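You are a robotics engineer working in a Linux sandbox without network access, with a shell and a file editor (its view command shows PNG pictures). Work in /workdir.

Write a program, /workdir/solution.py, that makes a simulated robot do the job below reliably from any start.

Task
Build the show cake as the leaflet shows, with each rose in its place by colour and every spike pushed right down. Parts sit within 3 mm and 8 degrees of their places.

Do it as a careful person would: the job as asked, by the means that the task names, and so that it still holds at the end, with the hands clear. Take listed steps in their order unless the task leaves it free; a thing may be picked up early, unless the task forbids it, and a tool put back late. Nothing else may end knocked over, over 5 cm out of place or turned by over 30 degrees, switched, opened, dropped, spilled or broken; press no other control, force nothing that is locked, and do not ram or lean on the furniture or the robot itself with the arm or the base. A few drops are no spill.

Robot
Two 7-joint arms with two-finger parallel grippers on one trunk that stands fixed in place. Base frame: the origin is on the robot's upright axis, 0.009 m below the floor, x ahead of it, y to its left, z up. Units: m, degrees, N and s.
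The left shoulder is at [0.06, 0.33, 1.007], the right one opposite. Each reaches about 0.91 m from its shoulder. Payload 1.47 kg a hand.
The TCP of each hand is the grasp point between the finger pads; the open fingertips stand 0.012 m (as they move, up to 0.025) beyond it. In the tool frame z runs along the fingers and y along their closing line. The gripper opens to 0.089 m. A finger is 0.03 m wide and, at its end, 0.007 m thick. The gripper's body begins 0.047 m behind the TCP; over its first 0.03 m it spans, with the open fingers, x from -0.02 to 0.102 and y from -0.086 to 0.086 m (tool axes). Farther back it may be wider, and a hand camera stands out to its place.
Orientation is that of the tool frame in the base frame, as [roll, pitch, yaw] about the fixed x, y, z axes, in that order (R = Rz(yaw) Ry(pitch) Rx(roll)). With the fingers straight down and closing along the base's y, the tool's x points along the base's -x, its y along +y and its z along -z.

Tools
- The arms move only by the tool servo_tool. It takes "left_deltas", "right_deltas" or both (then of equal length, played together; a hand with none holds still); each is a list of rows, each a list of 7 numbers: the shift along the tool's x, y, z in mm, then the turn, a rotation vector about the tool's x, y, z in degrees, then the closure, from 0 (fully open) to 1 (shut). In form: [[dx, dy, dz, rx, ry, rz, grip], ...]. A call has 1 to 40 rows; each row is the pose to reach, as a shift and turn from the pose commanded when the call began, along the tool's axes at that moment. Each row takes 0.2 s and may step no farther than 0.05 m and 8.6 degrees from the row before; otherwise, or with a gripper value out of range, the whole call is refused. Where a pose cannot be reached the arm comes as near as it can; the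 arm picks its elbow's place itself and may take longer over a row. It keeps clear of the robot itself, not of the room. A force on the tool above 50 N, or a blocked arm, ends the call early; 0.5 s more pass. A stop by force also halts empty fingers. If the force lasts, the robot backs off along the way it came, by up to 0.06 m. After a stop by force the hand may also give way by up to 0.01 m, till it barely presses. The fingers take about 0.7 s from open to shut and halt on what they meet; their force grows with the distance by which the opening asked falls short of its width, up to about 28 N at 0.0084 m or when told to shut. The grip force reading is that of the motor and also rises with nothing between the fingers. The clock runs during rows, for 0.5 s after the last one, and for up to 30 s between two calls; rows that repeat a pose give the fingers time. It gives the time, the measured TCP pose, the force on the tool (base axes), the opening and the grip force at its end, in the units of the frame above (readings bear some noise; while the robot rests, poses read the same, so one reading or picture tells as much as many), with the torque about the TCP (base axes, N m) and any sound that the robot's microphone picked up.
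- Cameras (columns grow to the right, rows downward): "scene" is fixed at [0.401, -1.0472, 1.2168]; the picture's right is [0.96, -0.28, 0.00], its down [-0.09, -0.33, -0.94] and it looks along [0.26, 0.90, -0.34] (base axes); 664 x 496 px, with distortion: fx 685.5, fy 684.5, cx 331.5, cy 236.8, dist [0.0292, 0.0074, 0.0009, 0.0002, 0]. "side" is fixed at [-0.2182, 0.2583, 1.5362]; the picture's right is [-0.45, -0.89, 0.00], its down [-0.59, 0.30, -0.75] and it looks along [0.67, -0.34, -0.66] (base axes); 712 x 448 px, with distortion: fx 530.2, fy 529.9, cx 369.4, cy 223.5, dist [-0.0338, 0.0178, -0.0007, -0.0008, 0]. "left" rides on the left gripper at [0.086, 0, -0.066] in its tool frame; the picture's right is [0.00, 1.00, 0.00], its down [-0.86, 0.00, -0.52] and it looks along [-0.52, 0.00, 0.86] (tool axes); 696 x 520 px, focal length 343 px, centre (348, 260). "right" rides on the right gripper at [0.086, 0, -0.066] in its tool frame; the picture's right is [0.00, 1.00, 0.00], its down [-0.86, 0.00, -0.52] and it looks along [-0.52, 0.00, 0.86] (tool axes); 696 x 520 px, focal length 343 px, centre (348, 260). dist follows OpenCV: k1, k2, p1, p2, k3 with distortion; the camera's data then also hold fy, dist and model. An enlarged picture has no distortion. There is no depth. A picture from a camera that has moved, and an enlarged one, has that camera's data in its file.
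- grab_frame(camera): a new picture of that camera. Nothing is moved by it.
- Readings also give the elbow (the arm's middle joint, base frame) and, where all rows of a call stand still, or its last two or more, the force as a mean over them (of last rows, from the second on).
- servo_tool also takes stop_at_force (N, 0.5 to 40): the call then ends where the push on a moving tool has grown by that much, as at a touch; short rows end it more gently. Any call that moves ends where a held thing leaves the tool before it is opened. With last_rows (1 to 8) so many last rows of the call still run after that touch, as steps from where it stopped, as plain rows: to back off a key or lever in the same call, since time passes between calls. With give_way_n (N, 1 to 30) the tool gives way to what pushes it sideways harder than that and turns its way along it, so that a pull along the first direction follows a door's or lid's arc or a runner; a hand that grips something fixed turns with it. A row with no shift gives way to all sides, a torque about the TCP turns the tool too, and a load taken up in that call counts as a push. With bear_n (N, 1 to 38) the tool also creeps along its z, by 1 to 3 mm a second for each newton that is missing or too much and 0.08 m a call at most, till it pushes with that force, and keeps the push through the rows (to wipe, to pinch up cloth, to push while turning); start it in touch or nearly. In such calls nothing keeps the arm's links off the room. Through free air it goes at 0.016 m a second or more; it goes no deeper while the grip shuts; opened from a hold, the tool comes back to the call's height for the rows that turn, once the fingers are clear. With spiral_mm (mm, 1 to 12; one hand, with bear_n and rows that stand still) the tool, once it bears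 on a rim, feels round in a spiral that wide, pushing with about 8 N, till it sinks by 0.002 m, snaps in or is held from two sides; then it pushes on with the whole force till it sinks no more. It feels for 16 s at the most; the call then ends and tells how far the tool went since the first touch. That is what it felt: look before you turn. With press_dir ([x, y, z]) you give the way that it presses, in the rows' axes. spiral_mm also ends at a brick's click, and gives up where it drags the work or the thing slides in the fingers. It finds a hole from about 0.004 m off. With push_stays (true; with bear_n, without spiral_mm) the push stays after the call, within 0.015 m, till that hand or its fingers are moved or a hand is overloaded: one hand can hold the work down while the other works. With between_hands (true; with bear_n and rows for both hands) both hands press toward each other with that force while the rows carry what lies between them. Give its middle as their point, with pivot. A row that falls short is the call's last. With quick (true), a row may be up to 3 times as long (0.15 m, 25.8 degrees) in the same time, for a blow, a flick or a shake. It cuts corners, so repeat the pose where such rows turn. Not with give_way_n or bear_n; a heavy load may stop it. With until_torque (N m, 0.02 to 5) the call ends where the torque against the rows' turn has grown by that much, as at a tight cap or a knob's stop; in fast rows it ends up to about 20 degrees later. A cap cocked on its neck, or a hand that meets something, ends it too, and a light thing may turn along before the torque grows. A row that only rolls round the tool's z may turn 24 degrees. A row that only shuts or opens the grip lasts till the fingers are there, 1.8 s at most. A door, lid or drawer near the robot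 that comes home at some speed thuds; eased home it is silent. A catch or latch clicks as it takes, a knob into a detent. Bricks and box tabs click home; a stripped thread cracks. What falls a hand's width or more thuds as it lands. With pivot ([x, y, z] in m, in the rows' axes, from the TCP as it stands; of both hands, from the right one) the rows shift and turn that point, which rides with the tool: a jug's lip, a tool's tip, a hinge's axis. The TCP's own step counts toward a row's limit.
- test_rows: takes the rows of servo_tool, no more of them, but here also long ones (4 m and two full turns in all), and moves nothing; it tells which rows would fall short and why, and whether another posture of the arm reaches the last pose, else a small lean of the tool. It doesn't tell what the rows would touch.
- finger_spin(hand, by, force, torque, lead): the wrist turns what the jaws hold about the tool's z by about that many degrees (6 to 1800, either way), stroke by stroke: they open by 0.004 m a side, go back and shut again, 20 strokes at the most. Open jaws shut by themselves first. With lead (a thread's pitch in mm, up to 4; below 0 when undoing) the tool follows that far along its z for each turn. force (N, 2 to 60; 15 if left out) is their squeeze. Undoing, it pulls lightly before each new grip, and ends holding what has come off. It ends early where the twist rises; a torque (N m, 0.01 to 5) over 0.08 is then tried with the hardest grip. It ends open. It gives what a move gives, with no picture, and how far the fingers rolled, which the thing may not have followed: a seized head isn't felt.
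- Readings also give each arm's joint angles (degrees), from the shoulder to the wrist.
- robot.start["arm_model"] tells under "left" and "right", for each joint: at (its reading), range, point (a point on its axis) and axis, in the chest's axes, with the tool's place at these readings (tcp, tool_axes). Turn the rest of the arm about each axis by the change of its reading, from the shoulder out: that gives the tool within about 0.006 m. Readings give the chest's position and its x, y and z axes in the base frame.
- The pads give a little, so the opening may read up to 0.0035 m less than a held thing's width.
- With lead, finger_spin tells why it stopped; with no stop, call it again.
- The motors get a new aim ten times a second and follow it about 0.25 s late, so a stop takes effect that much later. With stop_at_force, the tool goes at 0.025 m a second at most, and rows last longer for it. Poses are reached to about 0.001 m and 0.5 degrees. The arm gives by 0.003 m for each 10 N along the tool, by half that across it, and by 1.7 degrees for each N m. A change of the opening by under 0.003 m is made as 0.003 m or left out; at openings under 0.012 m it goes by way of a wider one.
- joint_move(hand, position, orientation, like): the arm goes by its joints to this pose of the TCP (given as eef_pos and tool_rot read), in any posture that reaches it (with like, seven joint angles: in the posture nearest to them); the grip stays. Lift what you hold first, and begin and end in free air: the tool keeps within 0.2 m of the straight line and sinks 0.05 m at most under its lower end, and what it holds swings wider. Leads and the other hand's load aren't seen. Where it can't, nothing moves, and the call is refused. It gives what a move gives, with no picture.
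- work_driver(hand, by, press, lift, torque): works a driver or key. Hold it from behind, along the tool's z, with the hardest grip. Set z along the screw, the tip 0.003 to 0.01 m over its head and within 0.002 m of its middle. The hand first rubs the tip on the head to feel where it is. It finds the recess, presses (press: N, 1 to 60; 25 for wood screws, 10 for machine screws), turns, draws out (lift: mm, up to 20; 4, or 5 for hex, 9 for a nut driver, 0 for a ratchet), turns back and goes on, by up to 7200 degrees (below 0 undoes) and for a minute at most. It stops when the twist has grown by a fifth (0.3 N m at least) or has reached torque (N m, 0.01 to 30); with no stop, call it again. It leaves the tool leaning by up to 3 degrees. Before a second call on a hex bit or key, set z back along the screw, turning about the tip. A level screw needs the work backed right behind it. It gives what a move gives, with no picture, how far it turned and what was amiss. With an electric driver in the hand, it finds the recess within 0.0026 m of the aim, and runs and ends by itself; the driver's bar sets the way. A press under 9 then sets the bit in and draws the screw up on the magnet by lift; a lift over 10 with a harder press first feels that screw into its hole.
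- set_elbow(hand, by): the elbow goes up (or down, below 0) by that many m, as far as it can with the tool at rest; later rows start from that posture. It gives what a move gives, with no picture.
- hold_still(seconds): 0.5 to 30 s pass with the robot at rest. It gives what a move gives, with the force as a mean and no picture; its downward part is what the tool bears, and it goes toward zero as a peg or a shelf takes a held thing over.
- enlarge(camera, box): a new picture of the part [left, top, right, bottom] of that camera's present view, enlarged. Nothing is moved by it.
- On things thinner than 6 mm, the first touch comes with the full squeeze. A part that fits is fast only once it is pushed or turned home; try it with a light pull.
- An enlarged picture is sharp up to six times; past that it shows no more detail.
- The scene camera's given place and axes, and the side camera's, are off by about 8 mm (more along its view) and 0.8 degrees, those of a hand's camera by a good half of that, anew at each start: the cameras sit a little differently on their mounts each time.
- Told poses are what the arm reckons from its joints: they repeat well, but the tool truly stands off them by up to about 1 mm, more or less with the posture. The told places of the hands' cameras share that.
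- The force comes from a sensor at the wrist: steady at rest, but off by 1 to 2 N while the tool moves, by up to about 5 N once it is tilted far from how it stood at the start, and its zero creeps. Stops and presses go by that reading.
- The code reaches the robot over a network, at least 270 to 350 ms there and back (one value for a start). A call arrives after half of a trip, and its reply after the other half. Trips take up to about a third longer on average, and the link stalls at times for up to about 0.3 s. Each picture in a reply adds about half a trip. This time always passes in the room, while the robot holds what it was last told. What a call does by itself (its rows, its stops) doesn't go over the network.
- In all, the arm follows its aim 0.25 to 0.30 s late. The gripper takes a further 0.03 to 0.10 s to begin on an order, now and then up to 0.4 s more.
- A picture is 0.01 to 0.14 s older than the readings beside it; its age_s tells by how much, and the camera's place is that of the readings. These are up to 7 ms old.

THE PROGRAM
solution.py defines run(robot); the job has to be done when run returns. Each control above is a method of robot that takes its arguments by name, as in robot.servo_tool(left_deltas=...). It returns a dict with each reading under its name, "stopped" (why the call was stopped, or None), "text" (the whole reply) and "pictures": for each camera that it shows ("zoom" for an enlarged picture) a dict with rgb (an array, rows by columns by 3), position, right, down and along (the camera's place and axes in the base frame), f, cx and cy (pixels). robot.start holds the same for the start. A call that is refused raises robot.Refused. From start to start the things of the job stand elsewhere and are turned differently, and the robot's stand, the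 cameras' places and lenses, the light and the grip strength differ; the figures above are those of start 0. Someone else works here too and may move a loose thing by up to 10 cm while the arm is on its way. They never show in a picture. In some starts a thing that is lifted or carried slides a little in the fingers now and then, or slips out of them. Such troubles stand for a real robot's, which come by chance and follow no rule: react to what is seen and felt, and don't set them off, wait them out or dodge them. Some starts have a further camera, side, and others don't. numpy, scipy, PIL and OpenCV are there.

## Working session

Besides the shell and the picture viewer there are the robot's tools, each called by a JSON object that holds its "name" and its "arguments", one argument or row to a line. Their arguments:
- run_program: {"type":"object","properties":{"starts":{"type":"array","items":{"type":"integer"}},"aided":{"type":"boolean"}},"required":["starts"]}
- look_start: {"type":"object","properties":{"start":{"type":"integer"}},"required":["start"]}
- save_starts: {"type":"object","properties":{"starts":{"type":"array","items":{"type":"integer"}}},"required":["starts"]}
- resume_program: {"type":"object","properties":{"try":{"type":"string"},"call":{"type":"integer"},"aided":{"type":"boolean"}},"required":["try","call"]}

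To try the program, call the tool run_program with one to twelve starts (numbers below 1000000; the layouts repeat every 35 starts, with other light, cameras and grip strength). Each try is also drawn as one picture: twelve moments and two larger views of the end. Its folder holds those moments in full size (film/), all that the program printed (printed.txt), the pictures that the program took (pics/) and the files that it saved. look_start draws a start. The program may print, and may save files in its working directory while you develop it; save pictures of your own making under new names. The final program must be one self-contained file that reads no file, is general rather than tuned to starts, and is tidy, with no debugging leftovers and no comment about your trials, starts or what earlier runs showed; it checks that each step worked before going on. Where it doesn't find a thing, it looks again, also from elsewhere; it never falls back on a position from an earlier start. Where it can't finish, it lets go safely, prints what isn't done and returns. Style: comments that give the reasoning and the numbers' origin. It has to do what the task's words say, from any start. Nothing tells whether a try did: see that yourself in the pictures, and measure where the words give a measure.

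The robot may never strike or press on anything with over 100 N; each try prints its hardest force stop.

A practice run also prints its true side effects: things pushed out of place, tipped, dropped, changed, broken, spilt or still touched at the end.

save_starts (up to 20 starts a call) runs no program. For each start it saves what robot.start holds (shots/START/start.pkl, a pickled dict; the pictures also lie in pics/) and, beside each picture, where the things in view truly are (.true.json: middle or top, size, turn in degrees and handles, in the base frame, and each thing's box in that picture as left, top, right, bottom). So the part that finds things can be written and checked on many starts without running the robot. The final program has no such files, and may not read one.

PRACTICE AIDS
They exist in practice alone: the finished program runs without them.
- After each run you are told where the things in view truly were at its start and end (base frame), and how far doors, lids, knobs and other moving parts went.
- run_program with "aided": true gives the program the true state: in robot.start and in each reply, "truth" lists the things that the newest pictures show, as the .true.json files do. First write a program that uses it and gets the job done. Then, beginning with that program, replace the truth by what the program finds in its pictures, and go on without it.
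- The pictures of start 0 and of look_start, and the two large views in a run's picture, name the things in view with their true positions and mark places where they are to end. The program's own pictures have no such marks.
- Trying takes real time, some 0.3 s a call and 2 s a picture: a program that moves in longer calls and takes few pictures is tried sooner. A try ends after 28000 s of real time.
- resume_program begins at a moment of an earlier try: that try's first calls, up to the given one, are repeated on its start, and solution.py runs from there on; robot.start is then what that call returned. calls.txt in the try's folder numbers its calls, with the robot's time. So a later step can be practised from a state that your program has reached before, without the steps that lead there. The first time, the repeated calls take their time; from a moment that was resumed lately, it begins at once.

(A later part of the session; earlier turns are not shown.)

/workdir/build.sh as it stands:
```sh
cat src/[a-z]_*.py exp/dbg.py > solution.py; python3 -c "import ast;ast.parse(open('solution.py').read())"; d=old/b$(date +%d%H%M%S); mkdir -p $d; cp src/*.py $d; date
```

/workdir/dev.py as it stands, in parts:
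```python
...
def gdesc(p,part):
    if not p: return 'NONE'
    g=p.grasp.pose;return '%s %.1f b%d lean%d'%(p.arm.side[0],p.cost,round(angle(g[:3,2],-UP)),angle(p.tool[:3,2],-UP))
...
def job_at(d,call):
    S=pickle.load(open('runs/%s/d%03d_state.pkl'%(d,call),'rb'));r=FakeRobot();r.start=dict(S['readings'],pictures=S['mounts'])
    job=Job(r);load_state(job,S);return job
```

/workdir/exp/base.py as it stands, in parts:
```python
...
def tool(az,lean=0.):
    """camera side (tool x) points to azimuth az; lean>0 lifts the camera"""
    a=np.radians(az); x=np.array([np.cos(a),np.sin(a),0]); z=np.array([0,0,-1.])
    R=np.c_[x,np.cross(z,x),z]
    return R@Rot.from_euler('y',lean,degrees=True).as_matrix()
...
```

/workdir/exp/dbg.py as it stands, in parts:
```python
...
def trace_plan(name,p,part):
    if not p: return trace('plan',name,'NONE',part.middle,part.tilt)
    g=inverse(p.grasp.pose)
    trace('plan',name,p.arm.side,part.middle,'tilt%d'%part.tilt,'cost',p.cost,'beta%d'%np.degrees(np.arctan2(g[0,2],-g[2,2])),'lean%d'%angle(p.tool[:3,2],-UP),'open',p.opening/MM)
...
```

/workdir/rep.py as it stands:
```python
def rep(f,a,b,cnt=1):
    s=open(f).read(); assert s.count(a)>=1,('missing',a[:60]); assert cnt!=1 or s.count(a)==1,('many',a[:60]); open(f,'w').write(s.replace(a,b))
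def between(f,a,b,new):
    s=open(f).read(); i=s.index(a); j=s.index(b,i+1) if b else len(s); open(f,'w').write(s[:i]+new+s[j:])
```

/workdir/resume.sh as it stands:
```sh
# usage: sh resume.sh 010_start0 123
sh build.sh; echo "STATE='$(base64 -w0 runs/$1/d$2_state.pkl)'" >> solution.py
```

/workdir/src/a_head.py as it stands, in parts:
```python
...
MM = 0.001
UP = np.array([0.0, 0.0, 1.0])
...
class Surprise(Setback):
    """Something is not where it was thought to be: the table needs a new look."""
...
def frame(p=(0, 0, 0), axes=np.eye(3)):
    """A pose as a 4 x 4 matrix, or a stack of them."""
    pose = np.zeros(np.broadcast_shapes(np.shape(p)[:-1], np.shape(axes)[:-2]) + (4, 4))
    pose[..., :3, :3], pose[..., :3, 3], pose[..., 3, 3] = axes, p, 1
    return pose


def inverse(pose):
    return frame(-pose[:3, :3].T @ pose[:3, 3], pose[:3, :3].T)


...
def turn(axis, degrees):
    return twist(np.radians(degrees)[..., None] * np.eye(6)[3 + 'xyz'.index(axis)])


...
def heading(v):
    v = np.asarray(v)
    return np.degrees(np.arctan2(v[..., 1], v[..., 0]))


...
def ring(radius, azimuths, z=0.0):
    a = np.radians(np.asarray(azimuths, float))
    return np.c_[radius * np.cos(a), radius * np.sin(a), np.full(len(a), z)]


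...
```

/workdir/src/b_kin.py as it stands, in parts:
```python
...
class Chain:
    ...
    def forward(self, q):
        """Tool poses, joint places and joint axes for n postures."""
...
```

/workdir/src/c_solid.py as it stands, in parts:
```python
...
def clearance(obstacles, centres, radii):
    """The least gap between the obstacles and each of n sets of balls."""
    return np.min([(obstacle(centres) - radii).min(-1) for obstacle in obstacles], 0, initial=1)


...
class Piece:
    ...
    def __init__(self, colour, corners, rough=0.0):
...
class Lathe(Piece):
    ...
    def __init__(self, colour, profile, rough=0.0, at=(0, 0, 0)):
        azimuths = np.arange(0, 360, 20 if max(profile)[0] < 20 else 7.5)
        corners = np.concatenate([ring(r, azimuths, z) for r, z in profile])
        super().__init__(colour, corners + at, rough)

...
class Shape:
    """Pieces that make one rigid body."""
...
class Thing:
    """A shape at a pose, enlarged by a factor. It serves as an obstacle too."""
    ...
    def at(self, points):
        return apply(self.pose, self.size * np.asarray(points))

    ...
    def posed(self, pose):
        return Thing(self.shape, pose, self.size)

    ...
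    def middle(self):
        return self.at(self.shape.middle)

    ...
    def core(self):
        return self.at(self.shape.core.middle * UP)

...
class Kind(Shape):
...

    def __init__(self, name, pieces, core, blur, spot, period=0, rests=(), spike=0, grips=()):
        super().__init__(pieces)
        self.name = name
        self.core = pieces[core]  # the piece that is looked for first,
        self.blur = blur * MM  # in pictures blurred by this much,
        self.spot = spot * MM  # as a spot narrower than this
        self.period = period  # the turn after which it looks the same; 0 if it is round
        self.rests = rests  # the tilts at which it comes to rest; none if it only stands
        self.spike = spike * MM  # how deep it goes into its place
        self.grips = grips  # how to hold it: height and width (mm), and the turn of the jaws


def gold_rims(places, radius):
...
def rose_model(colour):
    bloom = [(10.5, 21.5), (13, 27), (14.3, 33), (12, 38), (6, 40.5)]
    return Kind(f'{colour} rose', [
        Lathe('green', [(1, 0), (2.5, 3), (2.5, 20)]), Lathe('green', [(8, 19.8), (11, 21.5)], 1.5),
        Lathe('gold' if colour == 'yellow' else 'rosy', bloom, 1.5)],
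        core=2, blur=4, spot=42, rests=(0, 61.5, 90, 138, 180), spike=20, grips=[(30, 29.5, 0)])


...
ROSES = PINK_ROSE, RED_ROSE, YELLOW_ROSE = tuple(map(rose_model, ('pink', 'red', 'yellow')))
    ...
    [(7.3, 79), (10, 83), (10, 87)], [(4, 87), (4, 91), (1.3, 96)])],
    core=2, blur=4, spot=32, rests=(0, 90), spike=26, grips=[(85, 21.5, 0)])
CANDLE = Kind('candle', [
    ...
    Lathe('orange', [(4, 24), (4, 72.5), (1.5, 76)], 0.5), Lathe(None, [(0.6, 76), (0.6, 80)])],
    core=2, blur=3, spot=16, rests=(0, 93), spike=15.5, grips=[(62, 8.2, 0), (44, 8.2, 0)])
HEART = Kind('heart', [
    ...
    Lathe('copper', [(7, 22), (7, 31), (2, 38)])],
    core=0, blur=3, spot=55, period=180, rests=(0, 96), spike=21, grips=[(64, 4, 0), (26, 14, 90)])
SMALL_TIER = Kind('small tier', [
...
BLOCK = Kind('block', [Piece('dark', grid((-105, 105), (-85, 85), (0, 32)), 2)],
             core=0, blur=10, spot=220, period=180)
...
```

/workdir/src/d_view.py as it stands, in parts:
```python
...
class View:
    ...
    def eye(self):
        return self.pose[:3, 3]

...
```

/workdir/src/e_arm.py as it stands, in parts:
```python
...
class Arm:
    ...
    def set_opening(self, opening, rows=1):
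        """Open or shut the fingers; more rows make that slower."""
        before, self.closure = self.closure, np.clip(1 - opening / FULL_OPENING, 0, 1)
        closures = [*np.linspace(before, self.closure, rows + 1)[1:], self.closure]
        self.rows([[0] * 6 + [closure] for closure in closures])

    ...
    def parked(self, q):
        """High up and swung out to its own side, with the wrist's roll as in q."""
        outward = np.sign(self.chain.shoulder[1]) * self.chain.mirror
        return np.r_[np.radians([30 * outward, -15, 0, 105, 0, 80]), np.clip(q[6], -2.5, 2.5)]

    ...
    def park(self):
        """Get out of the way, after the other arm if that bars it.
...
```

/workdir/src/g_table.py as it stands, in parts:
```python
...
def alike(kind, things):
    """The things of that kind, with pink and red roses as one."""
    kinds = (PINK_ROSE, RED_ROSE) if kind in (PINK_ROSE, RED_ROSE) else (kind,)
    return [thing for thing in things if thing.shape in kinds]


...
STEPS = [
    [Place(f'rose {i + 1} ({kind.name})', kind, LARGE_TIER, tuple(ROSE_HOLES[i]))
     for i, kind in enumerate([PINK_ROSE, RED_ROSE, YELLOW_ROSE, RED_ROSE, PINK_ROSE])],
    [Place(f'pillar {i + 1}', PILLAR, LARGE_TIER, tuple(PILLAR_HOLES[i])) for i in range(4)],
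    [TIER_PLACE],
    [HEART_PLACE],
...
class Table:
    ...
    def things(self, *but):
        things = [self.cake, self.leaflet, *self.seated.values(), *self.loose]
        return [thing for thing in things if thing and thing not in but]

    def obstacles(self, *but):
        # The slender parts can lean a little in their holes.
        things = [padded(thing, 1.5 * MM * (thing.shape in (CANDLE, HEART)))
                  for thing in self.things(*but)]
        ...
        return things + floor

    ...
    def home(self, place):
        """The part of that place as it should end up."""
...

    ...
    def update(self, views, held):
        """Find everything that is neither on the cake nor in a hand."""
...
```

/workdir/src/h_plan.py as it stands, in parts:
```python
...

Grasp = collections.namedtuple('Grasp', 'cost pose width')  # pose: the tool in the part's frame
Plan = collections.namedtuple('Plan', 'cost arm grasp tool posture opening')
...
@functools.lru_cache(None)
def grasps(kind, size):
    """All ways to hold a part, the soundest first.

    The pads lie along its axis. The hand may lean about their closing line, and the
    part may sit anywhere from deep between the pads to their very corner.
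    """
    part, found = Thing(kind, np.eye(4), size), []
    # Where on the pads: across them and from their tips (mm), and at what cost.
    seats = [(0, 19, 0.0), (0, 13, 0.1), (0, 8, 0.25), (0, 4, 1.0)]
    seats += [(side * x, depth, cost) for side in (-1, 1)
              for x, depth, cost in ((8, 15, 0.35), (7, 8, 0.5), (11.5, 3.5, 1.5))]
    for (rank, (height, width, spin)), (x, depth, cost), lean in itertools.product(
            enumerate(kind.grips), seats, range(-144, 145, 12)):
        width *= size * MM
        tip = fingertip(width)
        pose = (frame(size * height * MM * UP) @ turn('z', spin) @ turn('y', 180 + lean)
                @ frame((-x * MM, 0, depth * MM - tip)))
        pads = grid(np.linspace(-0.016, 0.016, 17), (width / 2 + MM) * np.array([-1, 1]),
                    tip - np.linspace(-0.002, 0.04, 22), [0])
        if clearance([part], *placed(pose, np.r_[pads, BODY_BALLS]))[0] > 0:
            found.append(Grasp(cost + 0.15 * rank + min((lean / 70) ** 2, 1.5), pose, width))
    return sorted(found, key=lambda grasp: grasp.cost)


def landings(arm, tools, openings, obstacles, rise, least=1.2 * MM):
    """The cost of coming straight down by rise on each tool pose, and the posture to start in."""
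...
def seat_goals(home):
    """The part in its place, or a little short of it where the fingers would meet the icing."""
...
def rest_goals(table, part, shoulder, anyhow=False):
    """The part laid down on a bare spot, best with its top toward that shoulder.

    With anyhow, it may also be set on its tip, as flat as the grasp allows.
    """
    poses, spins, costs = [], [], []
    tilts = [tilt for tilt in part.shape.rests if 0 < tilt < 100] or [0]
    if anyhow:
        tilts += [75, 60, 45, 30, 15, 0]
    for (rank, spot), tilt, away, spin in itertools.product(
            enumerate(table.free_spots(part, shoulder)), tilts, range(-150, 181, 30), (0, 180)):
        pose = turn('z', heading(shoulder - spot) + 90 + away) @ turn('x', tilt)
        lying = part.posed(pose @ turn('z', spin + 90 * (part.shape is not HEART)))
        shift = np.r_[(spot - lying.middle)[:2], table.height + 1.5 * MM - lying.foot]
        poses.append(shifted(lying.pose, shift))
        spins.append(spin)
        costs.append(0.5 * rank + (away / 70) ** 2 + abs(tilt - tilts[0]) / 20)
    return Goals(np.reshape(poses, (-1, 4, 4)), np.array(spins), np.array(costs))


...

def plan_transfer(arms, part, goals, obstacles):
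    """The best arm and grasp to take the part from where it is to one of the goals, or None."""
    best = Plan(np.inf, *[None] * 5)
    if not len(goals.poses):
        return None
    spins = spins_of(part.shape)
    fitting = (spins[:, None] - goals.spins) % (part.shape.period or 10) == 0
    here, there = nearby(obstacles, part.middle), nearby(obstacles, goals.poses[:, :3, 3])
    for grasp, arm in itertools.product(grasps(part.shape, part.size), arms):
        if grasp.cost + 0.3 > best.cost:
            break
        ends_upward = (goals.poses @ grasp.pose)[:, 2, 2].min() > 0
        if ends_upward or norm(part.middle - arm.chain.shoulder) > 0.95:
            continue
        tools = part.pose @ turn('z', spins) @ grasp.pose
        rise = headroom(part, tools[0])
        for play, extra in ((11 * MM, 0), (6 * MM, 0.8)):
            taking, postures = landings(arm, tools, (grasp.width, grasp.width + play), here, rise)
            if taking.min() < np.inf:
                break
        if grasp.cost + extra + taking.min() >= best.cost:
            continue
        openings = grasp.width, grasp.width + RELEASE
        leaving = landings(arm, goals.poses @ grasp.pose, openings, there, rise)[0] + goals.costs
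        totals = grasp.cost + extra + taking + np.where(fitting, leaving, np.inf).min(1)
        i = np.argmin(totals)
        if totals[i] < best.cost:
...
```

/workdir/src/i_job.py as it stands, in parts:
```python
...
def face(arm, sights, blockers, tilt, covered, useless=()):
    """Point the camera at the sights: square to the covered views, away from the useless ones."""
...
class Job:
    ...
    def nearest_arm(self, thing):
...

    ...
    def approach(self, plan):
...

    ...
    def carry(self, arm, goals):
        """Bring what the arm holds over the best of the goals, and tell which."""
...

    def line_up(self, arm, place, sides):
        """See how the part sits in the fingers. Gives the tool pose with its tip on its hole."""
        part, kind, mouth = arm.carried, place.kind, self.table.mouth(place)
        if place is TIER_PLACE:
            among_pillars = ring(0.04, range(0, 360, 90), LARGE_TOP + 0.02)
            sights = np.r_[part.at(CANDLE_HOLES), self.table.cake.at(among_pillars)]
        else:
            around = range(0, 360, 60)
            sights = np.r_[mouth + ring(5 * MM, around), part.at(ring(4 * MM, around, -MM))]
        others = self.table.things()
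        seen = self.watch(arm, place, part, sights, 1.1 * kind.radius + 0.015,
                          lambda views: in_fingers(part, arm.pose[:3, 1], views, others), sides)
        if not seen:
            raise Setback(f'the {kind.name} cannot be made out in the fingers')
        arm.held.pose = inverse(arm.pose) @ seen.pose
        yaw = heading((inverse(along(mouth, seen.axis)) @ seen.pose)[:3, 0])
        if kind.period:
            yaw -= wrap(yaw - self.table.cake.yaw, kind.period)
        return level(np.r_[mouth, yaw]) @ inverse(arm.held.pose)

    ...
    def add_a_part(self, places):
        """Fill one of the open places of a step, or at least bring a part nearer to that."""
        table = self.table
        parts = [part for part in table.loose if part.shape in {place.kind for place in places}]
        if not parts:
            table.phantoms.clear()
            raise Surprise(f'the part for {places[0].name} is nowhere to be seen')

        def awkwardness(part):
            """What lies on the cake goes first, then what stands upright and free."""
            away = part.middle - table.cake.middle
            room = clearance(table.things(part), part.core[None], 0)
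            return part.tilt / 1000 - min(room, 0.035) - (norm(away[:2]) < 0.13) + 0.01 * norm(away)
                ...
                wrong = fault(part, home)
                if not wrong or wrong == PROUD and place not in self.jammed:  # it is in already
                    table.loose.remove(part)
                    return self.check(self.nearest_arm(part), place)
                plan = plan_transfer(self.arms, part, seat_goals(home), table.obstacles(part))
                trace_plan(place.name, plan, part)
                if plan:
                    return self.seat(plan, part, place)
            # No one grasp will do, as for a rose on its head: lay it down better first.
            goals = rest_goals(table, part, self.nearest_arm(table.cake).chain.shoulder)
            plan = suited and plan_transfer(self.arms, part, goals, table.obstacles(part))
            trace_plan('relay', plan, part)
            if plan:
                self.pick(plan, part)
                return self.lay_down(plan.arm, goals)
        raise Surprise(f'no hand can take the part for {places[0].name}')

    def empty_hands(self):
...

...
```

```bash
cd /workdir && cut -c1-150 o1.txt | head -20; cat > e1.py <<'E'
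from rep import *
f='src/c_solid.py'
rep(f,"""    def __init__(self, name, pieces, core, blur, spot, period=0, rests=(), spike=0, grips=()):
""","""    def __init__(self, name, pieces, core, blur, spot, period=0, rests=(), spike=0, grips=(),
                 spike_grips=()):
""")
rep(f,"""        self.grips = grips  # how to hold it: height and width (mm), and the turn of the jaws
""","""        self.grips = grips  # how to hold it: height and width (mm), and the turn of the jaws
        self.spike_grips = spike_grips  # these only serve to get it out of a tight spot
""")
rep(f,"""spike=20, grips=[(30, 29.5, 0)])""","""spike=20, grips=[(30, 29.5, 0)],
        spike_grips=[(12, 5, 0)])""")
rep(f,"""rests=(0, 90), spike=26, grips=[(85, 21.5, 0)])""","""rests=(0, 90), spike=26, grips=[(85, 21.5, 0)],
    spike_grips=[(15, 10, 0)])""")
rep(f,"""grips=[(62, 8.2, 0), (44, 8.2, 0)])""","""grips=[(62, 8.2, 0), (44, 8.2, 0)],
    spike_grips=[(9, 5, 0)])""")
rep(f,"""grips=[(64, 4, 0), (26, 14, 90)])""","""grips=[(64, 4, 0), (26, 14, 90)],
    spike_grips=[(12, 5, 90)])""")
f='src/h_plan.py'
rep(f,"def grasps(kind, size):","def grasps(kind, size, anyhow):")
rep(f,"""    part, found = Thing(kind, np.eye(4), size), []
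""","""    part, found = Thing(kind, np.eye(4), size), []
    grips = [*kind.grips, *kind.spike_grips] if anyhow else kind.grips
""")
rep(f,"enumerate(kind.grips), seats, range(-144, 145, 12)):","enumerate(grips), seats, range(-168, 181, 12)):")
rep(f,"""            found.append(Grasp(cost + 0.15 * rank + min((lean / 70) ** 2, 1.5), pose, width))
""","""            slant = 0 if anyhow else min((lean / 70) ** 2, 1.5)  # bad for pushing the part in
            found.append(Grasp(cost + 0.15 * rank + slant, pose, width))
""")
rep(f,'''def plan_transfer(arms, part, goals, obstacles):
    """The best arm and grasp to take the part from where it is to one of the goals, or None."""
''','''def beside_grasp(part, grasp):
    """The rest of a part that is taken by its spike, as something to keep clear of."""
    stout = [piece for piece in part.shape.pieces if piece.half[0] > grasp.width]
    return [Thing(Shape(stout), part.pose, part.size)] if stout else []


def plan_transfer(arms, part, goals, obstacles, anyhow=False):
    """The best arm and grasp to take the part from where it is to one of the goals, or None."""
'''.replace('''def beside_grasp(part, grasp):
    """The rest of a part that is taken by its spike, as something to keep clear of."""
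    stout = [piece for piece in part.shape.pieces if piece.half[0] > grasp.width]
    return [Thing(Shape(stout), part.pose, part.size)] if stout else []


''',''))
rep(f,"Grasp = collections.namedtuple('Grasp', 'cost pose width')  # pose: the tool in the part's frame","Grasp = collections.namedtuple('Grasp', 'cost pose width by_spike')  # pose: in the part's frame")
rep(f,"""found.append(Grasp(cost + 0.15 * rank + slant, pose, width))""","""found.append(Grasp(cost + 0.15 * rank + slant, pose, width, rank >= len(kind.grips)))""")
rep(f,"""    for grasp, arm in itertools.product(grasps(part.shape, part.size), arms):""","""    head = Thing(Shape([piece for piece in part.shape.pieces if piece.middle[2] > part.shape.spike]),
                 part.pose, part.size)
    for grasp, arm in itertools.product(grasps(part.shape, part.size, anyhow), arms):""")
rep(f,"""            taking, postures = landings(arm, tools, (grasp.width, grasp.width + play), here, rise)
""","""            openings = grasp.width, grasp.width + play
            taking, postures = landings(arm, tools, openings, [head] * grasp.by_spike + here, rise)
""")
rep(f,"""    With anyhow, it may also be set on its tip, as flat as the grasp allows.""","""    With anyhow, it may also be set on its tip or its head, as flat as the grasp allows.""")
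rep(f,"tilts += [75, 60, 45, 30, 15, 0]","tilts += range(0, 181, 15)")
f='src/i_job.py'
between(f,"            # No one grasp will do","        raise Surprise(f'no hand can take","""            # No one grasp will do, as for a rose on its head: lay it down better first.
            if suited and self.relay(part):
                return
        # All are hemmed in: get one out into the open, by its spike if need be.
        if any(self.relay(part, anyhow=True) for part in parts):
            return
""")
rep(f,"""        if any(self.relay(part, anyhow=True) for part in parts):
            return
        raise Surprise(f'no hand""","""        if not any(self.relay(part, anyhow=True) for part in parts):
            raise Surprise(f'no hand""")
rep(f,"""    def line_up(self""","""    def relay(self, part, anyhow=False):
        \"\"\"Move a part to a bare spot of the table if a hand can, and tell whether one could.\"\"\"
        table = self.table
        goals = rest_goals(table, part, self.nearest_arm(table.cake).chain.shoulder, anyhow)
        plan = plan_transfer(self.arms, part, goals, table.obstacles(part), anyhow)
        trace_plan('relay' + ' anyhow' * anyhow, plan, part)
        if plan:
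            self.pick(plan, part)
            self.lay_down(plan.arm, goals)
        return plan is not None

    def line_up(self""")
rep(f,"""        parts = [part for part in table.loose if part.shape in {place.kind for place in places}]
""","""        parts = [part for part in table.loose if any(alike(place.kind, [part]) for place in places)]
""")
E
python3 e1.py
cat > syn.py <<'E'
"""synthetic planner test: python3 syn.py seed count"""
from dev import *
import dev
def base(n):
    fs=[f for f in sorted(glob.glob('runs/0[2-9]*_start*/d*_state.pkl')) if int(f.split('start')[1].split('/')[0])%35==n and 60<int(f.split('/d')[-1][:3])<125]
    if not fs: return None
    f=fs[-1];job=job_at(f.split('/')[1],int(f.split('/d')[-1][:3]));T=job.table
    T.loose=[t for t in T.loose if t.shape not in ROSES]
    for a in job.arms: setq(a,a.parked(a.joints))
    return job
def setq(a,q):
    p=a.chain.forward(q)[0][0];a.readings.update({a.side+'_joint angles':np.degrees(q),a.side+'_eef_pos':p[:3,3],a.side+'_tool_rot':Rotation.from_matrix(p[:3,:3]).as_euler('xyz',degrees=True)})
def fake(job):
    for a in job.arms:
        a.swing_to=lambda q,splits=2,a=a:setq(a,q)
        a.feel_to=lambda q,a=a:setq(a,q) or True
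        a.set_opening=lambda o,rows=1,a=a:a.readings.update({a.side+'_grip_width':o})
    def pick(plan,part):
        arm=plan.arm
        if not part.shape.period: part.pose=plan.tool@inverse(plan.grasp.pose)
        LOGS.append(gdesc(plan,part)+(' SPIKE' if plan.grasp.by_spike else ''))
        job.approach(plan);arm.set_opening(plan.grasp.width);job.table.loose.remove(part);arm.failed_poses.pop()
        arm.held=part.posed(inverse(plan.tool)@part.pose)
    def lay_down(arm,goals):
        pose=job.carry(arm,goals);p=arm.held.posed(pose);arm.held=None
        t=min(p.shape.rests[1:],key=lambda r:abs(r-p.tilt));LOGS.append('->t%d y%.2f'%(round(p.tilt),p.middle[1]))
        job.table.loose.append(rest(p.shape,p.size,p.core,heading(p.axis)+90,t,job.table.height))
    def seat(plan,part,place):
        pick(plan,part);job.carry(plan.arm,seat_goals(job.table.home(place)));plan.arm.held=None;job.table.seated[place]=job.table.home(place)
    job.pick,job.lay_down,job.seat=pick,lay_down,seat
    job.inspect=lambda part:job.nearest_arm(part).other.park() or face(job.nearest_arm(part),part.at(part.shape.corners[::9]),job.table.things(),45,[])
def rest(kind,s,core,az,tilt,h):
    p=Thing(kind,frame(core)@turn('z',az)@turn('x',tilt)@frame(-s*kind.core.middle*UP),s);p.pose[2,3]+=h-p.foot;return p
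LOGS=[]
def case(k):
    rng=np.random.default_rng(k)
    while True:
        n=int(rng.integers(30));job=base(n)
        if job: break
    T=job.table;blk=alike(BLOCK,T.loose)[0];s=T.cake.size
    places=list(STEPS[0]);place=places.pop(int(rng.integers(5)))
    T.seated={p:T.home(p) for p in places}
    tilt=rng.choice([0,61.5,61.5,61.5,90,90,138,180]);tight=rng.random()<.6
    while True:
        c=blk.middle+ring(.26*np.sqrt(rng.random()),[rng.random()*360])[0]
        p=rest(place.kind,s,c,rng.random()*360,tilt,T.height)
        g=min((clearance([o],p.at(p.shape.corners),0)+(.0 if o is not T.leaflet else -.0),getattr(o.shape,'name','leaf')) for o in T.things())
        if 0<g[0]<(.015 if tight else 1) and .24<c[0]<.82 and c[1]>-.67: break
    T.loose.append(p);T.borne=np.r_[T.borne,p.at(p.shape.corners)];fake(job)
    return job,place,p,'%d L%d t%d gap%d%s %s'%(k,n,tilt,g[0]/MM,g[1][:5],c[:2].round(2))
if __name__=='__main__':
    ks=range(int(sys.argv[1]),int(sys.argv[2])) if len(sys.argv)==3 else eval(sys.argv[1])
    for k in ks:
        job,place,p,lab=case(k);LOGS.clear();t0=time.time();no=0
        for i in range(11):
            try: job.empty_hands();job.add_a_part([place])
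            except Setback as e:
                LOGS.append('!'+str(e)[:24])
                if 'no hand' in str(e): break
            if place in job.table.seated: break
        print('OK  ' if place in job.table.seated else 'FAIL','r%d'%(i+1),lab,'%ds'%(time.time()-t0),' | '.join(LOGS)[:230],flush=True)
E
export OMP_NUM_THREADS=1; (timeout 500 python3 syn.py 0 40 > o1.txt 2>&1 &  timeout 500 python3 syn.py 40 80 > o2.txt 2>&1; wait); cat o1.txt o2.txt | grep -v "^OK   r1"; cat o1.txt o2.txt | wc -l
```

```text
036_start108/d071 t15 leaf [25] sma83 can61 red74 pin74 pil85 hea98 yel92 DOUBT MISS EXTRA
036_start109/d073 t18 leaf [47] sma76 can70 pin87 red76 pil84 hea98 yel94 DOUBT MISS EXTRA
036_start111/d072 t17 leaf [35] sma81 can52 red90 pin78 pil85 hea86 yel88 DOUBT MISS EXTRA
036_start140/d071 t22 leaf [60] sma78 can66 pin88 red91 pil79 hea93 yel94 DOUBT MISS EXTRA
036_start142/d071 t17 leaf [52] sma85 can54 pin85 red52 pil84 hea95 yel98 DOUBT MISS red rose EXTRA ('red rose', array([ 0.306, -0.441,  0.744]))
036_start144/d071 t17 leaf [37] sma70 can63 pin86 red79 pil77 hea97 yel90 DOUBT MISS EXTRA
036_start144/d180 t16 leaf [39] sma70 can66 pin86 red78 pil75 hea97 yel65 DOUBT MISS yellow rose EXTRA ('yellow rose', array([ 0.507, -0.529,  0.755])
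036_start145/d073 t17 leaf [36] sma73 can59 red81 pin85 pil82 hea96 yel94 DOUBT MISS EXTRA
036_start146/d072 t17 leaf [44] sma82 can66 red90 pin81 pil82 hea90 yel96 DOUBT MISS EXTRA
036_start147/d071 t18 leaf [35] sma80 can60 pin88 red91 pil81 hea97 yel97 DOUBT MISS EXTRA
036_start148/d074 t17 leaf [47] sma80 can66 red79 pin81 pil85 hea90 yel96 DOUBT MISS EXTRA
039_start21/d071 t16 leaf [47] sma83 can56 pin84 red81 pil76 hea95 yel91 DOUBT MISS red rose EXTRA ('red rose', array([ 0.723, -0.54 ,  0.741]))
039_start22/d073 t17 leaf [30] sma75 can70 red82 pin82 pil82 hea94 yel90 DOUBT MISS EXTRA
039_start29/d071 t15 leaf [43] sma81 can67 pin82 red66 pil83 hea97 yel95 DOUBT MISS EXTRA
039_start29/d325 t10 leaf [59] sma82 can66 red78 pil82 hea98 DOUBT MISS EXTRA
039_start29/d363 t11 leaf [50] sma83 can69 red73 pil83 hea94 DOUBT MISS EXTRA
OK   r2 1 L14 t138 gap13large [ 0.46 -0.18] 14s r 4.5 b144 lean13 | ->t90 y-0.41 | l 2.6 b24 lean65
OK   r3 4 L21 t180 gap37leaf [ 0.75 -0.08] 13s l 5.5 b144 lean36 | ->t90 y0.23 | r 2.5 b24 lean66 | !the right arm finds no c | r 2.8 b60 lean30
OK   r3 7 L18 t180 gap2block [ 0.69 -0.2 ] 16s r 5.3 b180 lean0 | ->t120 y-0.33 | r 3.5 b84 lean56 | ->t62 y-0.33 | r 1.5 b12 lean49
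OK   r2 9 L12 t180 gap100block [ 0.35 -0.55] 4s r 6.0 b120 lean59 | ->t90 y-0.51 | r 3.2 b72 lean17
OK   r2 10 L7 t138 gap4leaf [ 0.68 -0.3 ] 5s r 3.8 b120 lean19 | ->t62 y-0.55 | r 1.9 b48 lean13
OK   r2 11 L4 t138 gap27large [ 0.43 -0.14] 8s l 4.4 b156 lean18 | ->t90 y0.20 | r 2.7 b24 lean65
OK   r2 12 L18 t180 gap9block [ 0.75 -0.18] 13s r 4.7 b132 lean48 SPIKE | ->t105 y-0.33 | l 3.0 b24 lean65
OK   r2 13 L25 t138 gap28block [ 0.74 -0.23] 8s r 5.0 b120 lean19 | ->t62 y0.13 | l 1.9 b36 lean25
OK   r2 15 L20 t138 gap2block [ 0.51 -0.14] 3s l 5.3 b144 lean13 | ->t90 y0.31 | r 2.8 b60 lean29
OK   r2 16 L16 t138 gap3large [ 0.6  -0.16] 5s l 5.8 b84 lean64 | ->t62 y-0.16 | l 1.6 b0 lean61
OK   r2 18 L11 t90 gap2leaf [ 0.77 -0.08] 7s l 3.4 b84 lean40 SPIKE | ->t75 y0.27 | r 1.7 b0 lean61
OK   r2 19 L17 t61 gap8large [ 0.37 -0.36] 9s r 3.6 b72 lean21 | !the right arm finds no c | r 5.3 b84 lean24
FAIL r1 20 L8 t61 gap6block [ 0.74 -0.38] 0s !no hand can take the par
FAIL r1 22 L10 t61 gap1block [ 0.69 -0.21] 1s !no hand can take the par
OK   r2 23 L1 t61 gap0large [ 0.65 -0.01] 5s r 5.4 b60 lean17 | ->t62 y0.23 | r 1.9 b36 lean25
OK   r2 24 L11 t138 gap12large [ 0.54 -0.11] 5s l 4.9 b144 lean13 | ->t90 y0.27 | r 3.0 b24 lean65
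OK   r2 25 L15 t138 gap3block [ 0.71 -0.53] 4s r 5.0 b132 lean15 | ->t90 y-0.30 | r 3.1 b72 lean17
OK   r2 26 L25 t90 gap11large [ 0.73 -0.11] 7s r 3.3 b84 lean5 | ->t62 y0.13 | l 2.0 b36 lean25
OK   r2 29 L1 t90 gap11block [ 0.73 -0.06] 5s l 3.9 b96 lean11 SPIKE | ->t90 y0.31 | l 3.0 b48 lean41
OK   r2 30 L3 t138 gap7leaf [ 0.71 -0.32] 5s r 4.7 b108 lean31 | ->t62 y-0.28 | l 1.5 b36 lean25
OK   r2 32 L4 t90 gap10block [ 0.47 -0.39] 5s r 1.7 b72 lean17 | ->t62 y0.20 | r 1.7 b36 lean25
OK   r2 35 L3 t138 gap22leaf [ 0.69 -0.53] 6s r 3.6 b108 lean31 | ->t62 y-0.28 | l 1.5 b36 lean25
OK   r2 41 L19 t138 gap11block [ 0.38 -0.38] 4s r 6.4 b132 lean15 | ->t62 y-0.68 | r 1.8 b36 lean25
OK   r2 44 L20 t138 gap13leaf [ 0.7  -0.38] 7s r 5.3 b96 lean42 | ->t62 y0.26 | l 1.6 b36 lean25
OK   r2 47 L2 t90 gap12block [ 0.51 -0.34] 5s r 2.5 b96 lean11 | ->t62 y-0.05 | r 1.6 b12 lean49
OK   r2 49 L1 t138 gap9block [ 0.54 -0.17] 6s l 4.9 b108 lean38 | ->t90 y0.31 | l 3.1 b48 lean41
OK   r3 50 L21 t138 gap21large [ 0.48 -0.18] 14s l 4.6 b144 lean13 | ->t90 y0.23 | r 2.5 b24 lean66 | !the right arm finds no c | r 2.8 b60 lean30
OK   r2 51 L11 t180 gap4block [ 0.64 -0.36] 4s r 8.2 b120 lean59 | ->t90 y0.23 | l 3.2 b60 lean29
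OK   r2 57 L1 t138 gap12block [ 0.52 -0.06] 7s l 4.1 b132 lean5 | ->t90 y0.31 | l 3.5 b72 lean17
OK   r2 58 L15 t90 gap9block [ 0.7  -0.53] 6s r 3.4 b84 lean5 | ->t62 y-0.30 | r 1.5 b12 lean49
OK   r2 59 L17 t138 gap11block [ 0.51 -0.43] 9s r 3.5 b84 lean53 SPIKE | ->t75 y-0.07 | l 1.6 b36 lean25
OK   r2 61 L12 t138 gap76block [ 0.29 -0.51] 9s r 4.4 b120 lean23 | ->t62 y-0.34 | r 1.7 b36 lean25
OK   r2 63 L13 t180 gap2block [ 0.41 -0.29] 5s l 7.0 b120 lean59 | ->t90 y0.11 | l 2.5 b24 lean66
FAIL r1 67 L12 t61 gap6block [ 0.28 -0.41] 1s !no hand can take the par
OK   r2 69 L1 t90 gap100block [ 0.42 -0.13] 6s l 2.8 b24 lean65 | !the left arm finds no cl | l 3.1 b60 lean30
OK   r2 73 L14 t61 gap6block [ 0.53 -0.22] 4s r 2.9 b60 lean8 | ->t62 y-0.41 | r 1.5 b12 lean49
OK   r2 79 L3 t180 gap42block [ 0.42 -0.31] 6s r 6.8 b144 lean36 | ->t90 y-0.28 | l 2.6 b60 lean30
80
```

```bash
cd /workdir && cat > top.py <<'E'
from syn import *
def top(job,p,lab,R=.2,N=400):
    im=np.full((N,N,3),255,np.uint8)
    f=lambda P:np.int32(N/2-(P-p.middle)[:,[1,0]]*N/2/R)
    for t in job.table.things():
        for pc in t.shape.pieces: cv2.polylines(im,[cv2.convexHull(f(t.at(pc.corners)))],1,(0,0,255) if t is p else (0,0,0))
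    cv2.putText(im,lab,(3,14),0,.45,(255,0,0));return im
if __name__=='__main__':
    ims=[]
    for k in eval(sys.argv[1]):
        job,place,p,lab=case(k);ims.append(top(job,p,lab,.15,320))
    while len(ims)%4: ims.append(0*ims[0])
    cv2.imwrite('v/a.png',np.vstack([np.hstack(ims[i:i+4]) for i in range(0,len(ims),4)]))
E
export OMP_NUM_THREADS=1; (timeout 500 python3 syn.py 80 170 > o1.txt 2>&1 &  timeout 500 python3 syn.py 170 260 > o2.txt 2>&1; wait); cat o1.txt o2.txt | grep  "FAIL\|!"; cat o1.txt o2.txt | wc -l; python3 top.py "[20,22,67,$(cat o1.txt o2.txt | grep FAIL | awk '{printf $3","}')]"
```

```text
OK   r3 92 L13 t180 gap1block [ 0.63 -0.33] 16s r 5.1 b108 lean72 SPIKE | ->t90 y-0.24 | l 2.5 b24 lean65 | !the left arm finds no cl | l 3.1 b72 lean17
OK   r3 94 L1 t180 gap12leaf [ 0.79 -0.29] 15s r 5.9 b108 lean72 SPIKE | ->t105 y0.23 | r 3.0 b24 lean65 | !the right arm finds no c | r 3.2 b60 lean29
FAIL r1 106 L16 t61 gap2leaf [ 0.66 -0.16] 1s !no hand can take the par
OK   r3 107 L3 t180 gap3leaf [ 0.71 -0.44] 16s r 4.0 b108 lean72 SPIKE | ->t90 y-0.28 | l 2.6 b24 lean65 | !the left arm finds no cl | l 2.8 b60 lean30
FAIL r1 137 L14 t61 gap8block [ 0.59 -0.18] 1s !no hand can take the par
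OK   r3 151 L21 t180 gap102large [ 0.43 -0.25] 22s l 5.2 b120 lean59 | ->t90 y0.23 | r 2.5 b24 lean66 | !the right arm finds no c | r 2.8 b60 lean30
FAIL r1 159 L13 t61 gap2block [ 0.42 -0.48] 2s !no hand can take the par
OK   r3 171 L3 t138 gap2large [ 0.48 -0.25] 11s r 5.9 b108 lean44 | ->t90 y-0.28 | l 2.6 b24 lean65 | !the left arm finds no cl | l 2.8 b60 lean30
OK   r3 173 L2 t90 gap1large [ 0.45 -0.26] 9s r 3.9 b96 lean20 | !the right arm finds no c | l 4.3 b120 lean35 | ->t62 y-0.05 | r 1.6 b12 lean49
FAIL r1 182 L4 t61 gap3block [ 0.53 -0.42] 1s !no hand can take the par
OK   r3 188 L12 t180 gap82block [ 0.36 -0.53] 11s r 6.0 b120 lean59 | ->t90 y-0.51 | r 3.4 b72 lean17 | !the right arm finds no c | ->t62 y-0.34 | r 1.9 b48 lean13
FAIL r1 206 L16 t90 gap7leaf [ 0.62 -0.46] 0s !no hand can take the par
OK   r3 249 L21 t180 gap100block [ 0.42 -0.37] 25s l 5.2 b120 lean59 | ->t90 y0.23 | r 2.5 b24 lean66 | !the right arm finds no c | r 2.8 b60 lean30
OK   r3 251 L2 t180 gap3large [ 0.48 -0.3 ] 17s r 6.9 b120 lean59 | ->t90 y-0.05 | l 2.6 b24 lean65 | !the left arm finds no cl | r 2.9 b36 lean53
169
```

View /workdir/v/a.png

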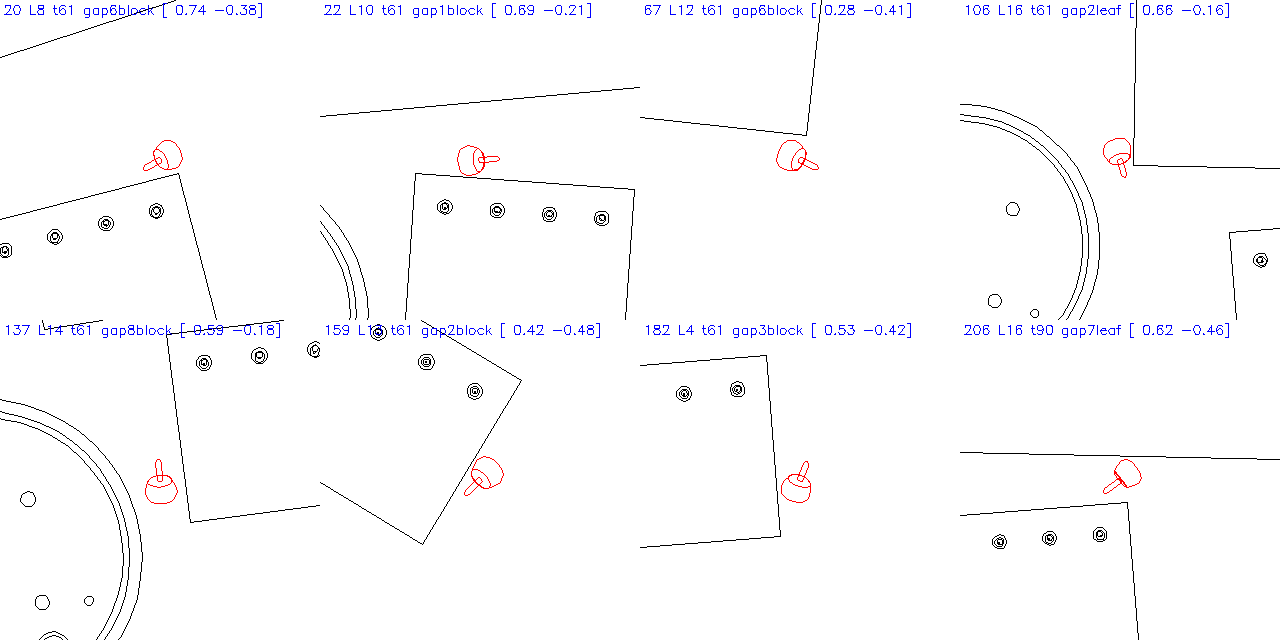

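```bash
cd /workdir && sed -i 's/spike_grips=\[(12, 5, 0)\])/spike_grips=[(12, 5, 0), (7, 5, 0)])/' src/c_solid.py && grep -n "spike_grips" src/*.py && export OMP_NUM_THREADS=1 && timeout 500 python3 syn.py "[20,22,67,106,137,159,182,206]"; sed -n '/^def grasps/,/^def landings/p' src/h_plan.py
```

```text
src/c_solid.py:203:                 spike_grips=()):
src/c_solid.py:213:        self.spike_grips = spike_grips  # these only serve to get it out of a tight spot
src/c_solid.py:226:        spike_grips=[(12, 5, 0), (7, 5, 0)])
src/c_solid.py:247:    spike_grips=[(15, 10, 0)])
src/c_solid.py:252:    spike_grips=[(9, 5, 0)])
src/c_solid.py:257:    spike_grips=[(12, 5, 90)])
src/h_plan.py:25:    grips = [*kind.grips, *kind.spike_grips] if anyhow else kind.grips
FAIL r1 20 L8 t61 gap6block [ 0.74 -0.38] 1s !no hand can take the par
FAIL r1 22 L10 t61 gap1block [ 0.69 -0.21] 1s !no hand can take the par
FAIL r1 67 L12 t61 gap6block [ 0.28 -0.41] 2s !no hand can take the par
FAIL r1 106 L16 t61 gap2leaf [ 0.66 -0.16] 1s !no hand can take the par
FAIL r1 137 L14 t61 gap8block [ 0.59 -0.18] 1s !no hand can take the par
FAIL r1 159 L13 t61 gap2block [ 0.42 -0.48] 1s !no hand can take the par
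OK   r2 182 L4 t61 gap3block [ 0.53 -0.42] 6s r 2.7 b60 lean1 SPIKE | ->t62 y0.20 | r 1.6 b36 lean25
FAIL r1 206 L16 t90 gap7leaf [ 0.62 -0.46] 0s !no hand can take the par
def grasps(kind, size, anyhow):
    """All ways to hold a part, the soundest first.

    The pads lie along its axis. The hand may lean about their closing line, and the
    part may sit anywhere from deep between the pads to their very corner.
    """
    part, found = Thing(kind, np.eye(4), size), []
    grips = [*kind.grips, *kind.spike_grips] if anyhow else kind.grips
    # Where on the pads: across them and from their tips (mm), and at what cost.
    seats = [(0, 19, 0.0), (0, 13, 0.1), (0, 8, 0.25), (0, 4, 1.0)]
    seats += [(side * x, depth, cost) for side in (-1, 1)
              for x, depth, cost in ((8, 15, 0.35), (7, 8, 0.5), (11.5, 3.5, 1.5))]
    for (rank, (height, width, spin)), (x, depth, cost), lean in itertools.product(
            enumerate(grips), seats, range(-168, 181, 12)):
        width *= size * MM
        tip = fingertip(width)
        pose = (frame(size * height * MM * UP) @ turn('z', spin) @ turn('y', 180 + lean)
                @ frame((-x * MM, 0, depth * MM - tip)))
        pads = grid(np.linspace(-0.016, 0.016, 17), (width / 2 + MM) * np.array([-1, 1]),
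                    tip - np.linspace(-0.002, 0.04, 22), [0])
        if clearance([part], *placed(pose, np.r_[pads, BODY_BALLS]))[0] > 0:
            slant = 0 if anyhow else min((lean / 70) ** 2, 1.5)  # bad for pushing the part in
            found.append(Grasp(cost + 0.15 * rank + slant, pose, width, rank >= len(kind.grips)))
    return sorted(found, key=lambda grasp: grasp.cost)


def landings(arm, tools, openings, obstacles, rise, least=1.2 * MM):
```

```bash
cd /workdir && ls runs/039_start2[05]/*state* | head -30 | tr '\n' ' '; sh resume.sh 039_start25 157; cat >> solution.py <<'E'
del STEPS[1:]
E
```

```text
runs/039_start20/d000_state.pkl runs/039_start20/d105_state.pkl runs/039_start20/d135_state.pkl runs/039_start20/d164_state.pkl runs/039_start20/d195_state.pkl runs/039_start20/d233_state.pkl runs/039_start20/d271_state.pkl runs/039_start20/d309_state.pkl runs/039_start20/d350_state.pkl runs/039_start20/d388_state.pkl runs/039_start20/d429_state.pkl runs/039_start20/d467_state.pkl runs/039_start20/d507_state.pkl runs/039_start20/d545_state.pkl runs/039_start25/d000_state.pkl runs/039_start25/d101_state.pkl runs/039_start25/d129_state.pkl runs/039_start25/d157_state.pkl runs/039_start25/d175_state.pkl runs/039_start25/d222_state.pkl runs/039_start25/d265_state.pkl runs/039_start25/d305_state.pkl runs/039_start25/d345_state.pkl runs/039_start25/d385_state.pkl runs/039_start25/d425_state.pkl runs/039_start25/d465_state.pkl runs/039_start25/d506_state.pkl runs/039_start25/d546_state.pkl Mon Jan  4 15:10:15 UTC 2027
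```

{"name": "resume_program", "arguments": {
  "try": "039_start25",
  "call": 157
}}

```text
start 25: the program ran to its end; ended at 1234 s after 543 calls; force stops 0; side effects: none; picture: runs/040_start25/film.png
truly, at the start (base frame, m): large cake tier middle [0.647, 0.024, 0.764], turned -82.0 degrees; cake pillar middle [0.632, 0.435, 0.774], turned -51.0 degrees; cake pillar middle [0.661, 0.398, 0.774], turned -51.0 degrees; cake pillar middle [0.691, 0.36, 0.774], turned -51.0 degrees; cake pillar middle [0.72, 0.323, 0.774], turned -51.0 degrees; pink rose middle [0.574, -0.297, 0.754], turned -84.0 degrees; red rose middle [0.568, -0.24, 0.754], turned -14.0 degrees; yellow rose middle [0.579, -0.411, 0.732], turned -53.0 degrees; red rose middle [0.616, -0.407, 0.742], turned 84.0 degrees; pink rose middle [0.769, -0.191, 0.742], turned 105.0 degrees; small cake tier middle [0.485, 0.289, 0.766], turned -117.0 degrees; cake candle middle [0.673, -0.216, 0.776], turned -84.0 degrees; cake candle middle [0.677, -0.263, 0.776], turned -84.0 degrees; cake candle middle [0.682, -0.31, 0.776], turned -84.0 degrees; cake candle middle [0.686, -0.357, 0.776], turned -84.0 degrees; heart topper middle [0.602, 0.472, 0.77], turned -51.0 degrees
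truly, at the end (base frame, m): large cake tier middle [0.648, 0.024, 0.764], turned -82.0 degrees; cake pillar middle [0.632, 0.435, 0.774], turned -51.0 degrees; cake pillar middle [0.661, 0.398, 0.774], turned -51.0 degrees; cake pillar middle [0.691, 0.36, 0.774], turned -51.0 degrees; cake pillar middle [0.72, 0.323, 0.774], turned -51.0 degrees; pink rose middle [0.588, 0.1, 0.805], turned -107.0 degrees; red rose middle [0.571, -0.036, 0.805], turned -7.0 degrees; yellow rose middle [0.579, -0.411, 0.732], turned -53.0 degrees; red rose middle [0.558, 0.06, 0.805], turned 94.0 degrees; pink rose middle [0.611, -0.066, 0.805], turned 123.0 degrees; small cake tier middle [0.485, 0.289, 0.766], turned -117.0 degrees; cake candle middle [0.673, -0.216, 0.776], turned -84.0 degrees; cake candle middle [0.677, -0.263, 0.776], turned -84.0 degrees; cake candle middle [0.682, -0.31, 0.776], turned -84.0 degrees; cake candle middle [0.686, -0.357, 0.776], turned -84.0 degrees; heart topper middle [0.602, 0.472, 0.77], turned -51.0 degrees
Setback: no hand can take the part for rose 2 (red rose).
Setback: no hand can take the part for rose 3 (yellow rose).
Setback: no hand can take the part for rose 3 (yellow rose).
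Setback: no hand can take the part for rose 3 (yellow rose).
Setback: no hand can take the part for rose 3 (yellow rose).
Setback: no hand can take the part for rose 3 (yellow rose).
Setback: no hand can take the part for rose 3 (yellow rose).
Setback: no hand can take the part for rose 3 (yellow rose).
Setback: no hand can take the part for rose 3 (yellow rose).
Setback: no hand can take the part for rose 3 (yellow rose).
Setback: no hand can take the part for rose 3 (yellow rose).
Setback: no hand can take the part for rose 3 (yellow rose).
Not done: rose 3 (yellow rose), pillar 1, pillar 2, pillar 3, pillar 4, the small tier, the heart, candle 1, candle 2, candle 3, candle 4
```

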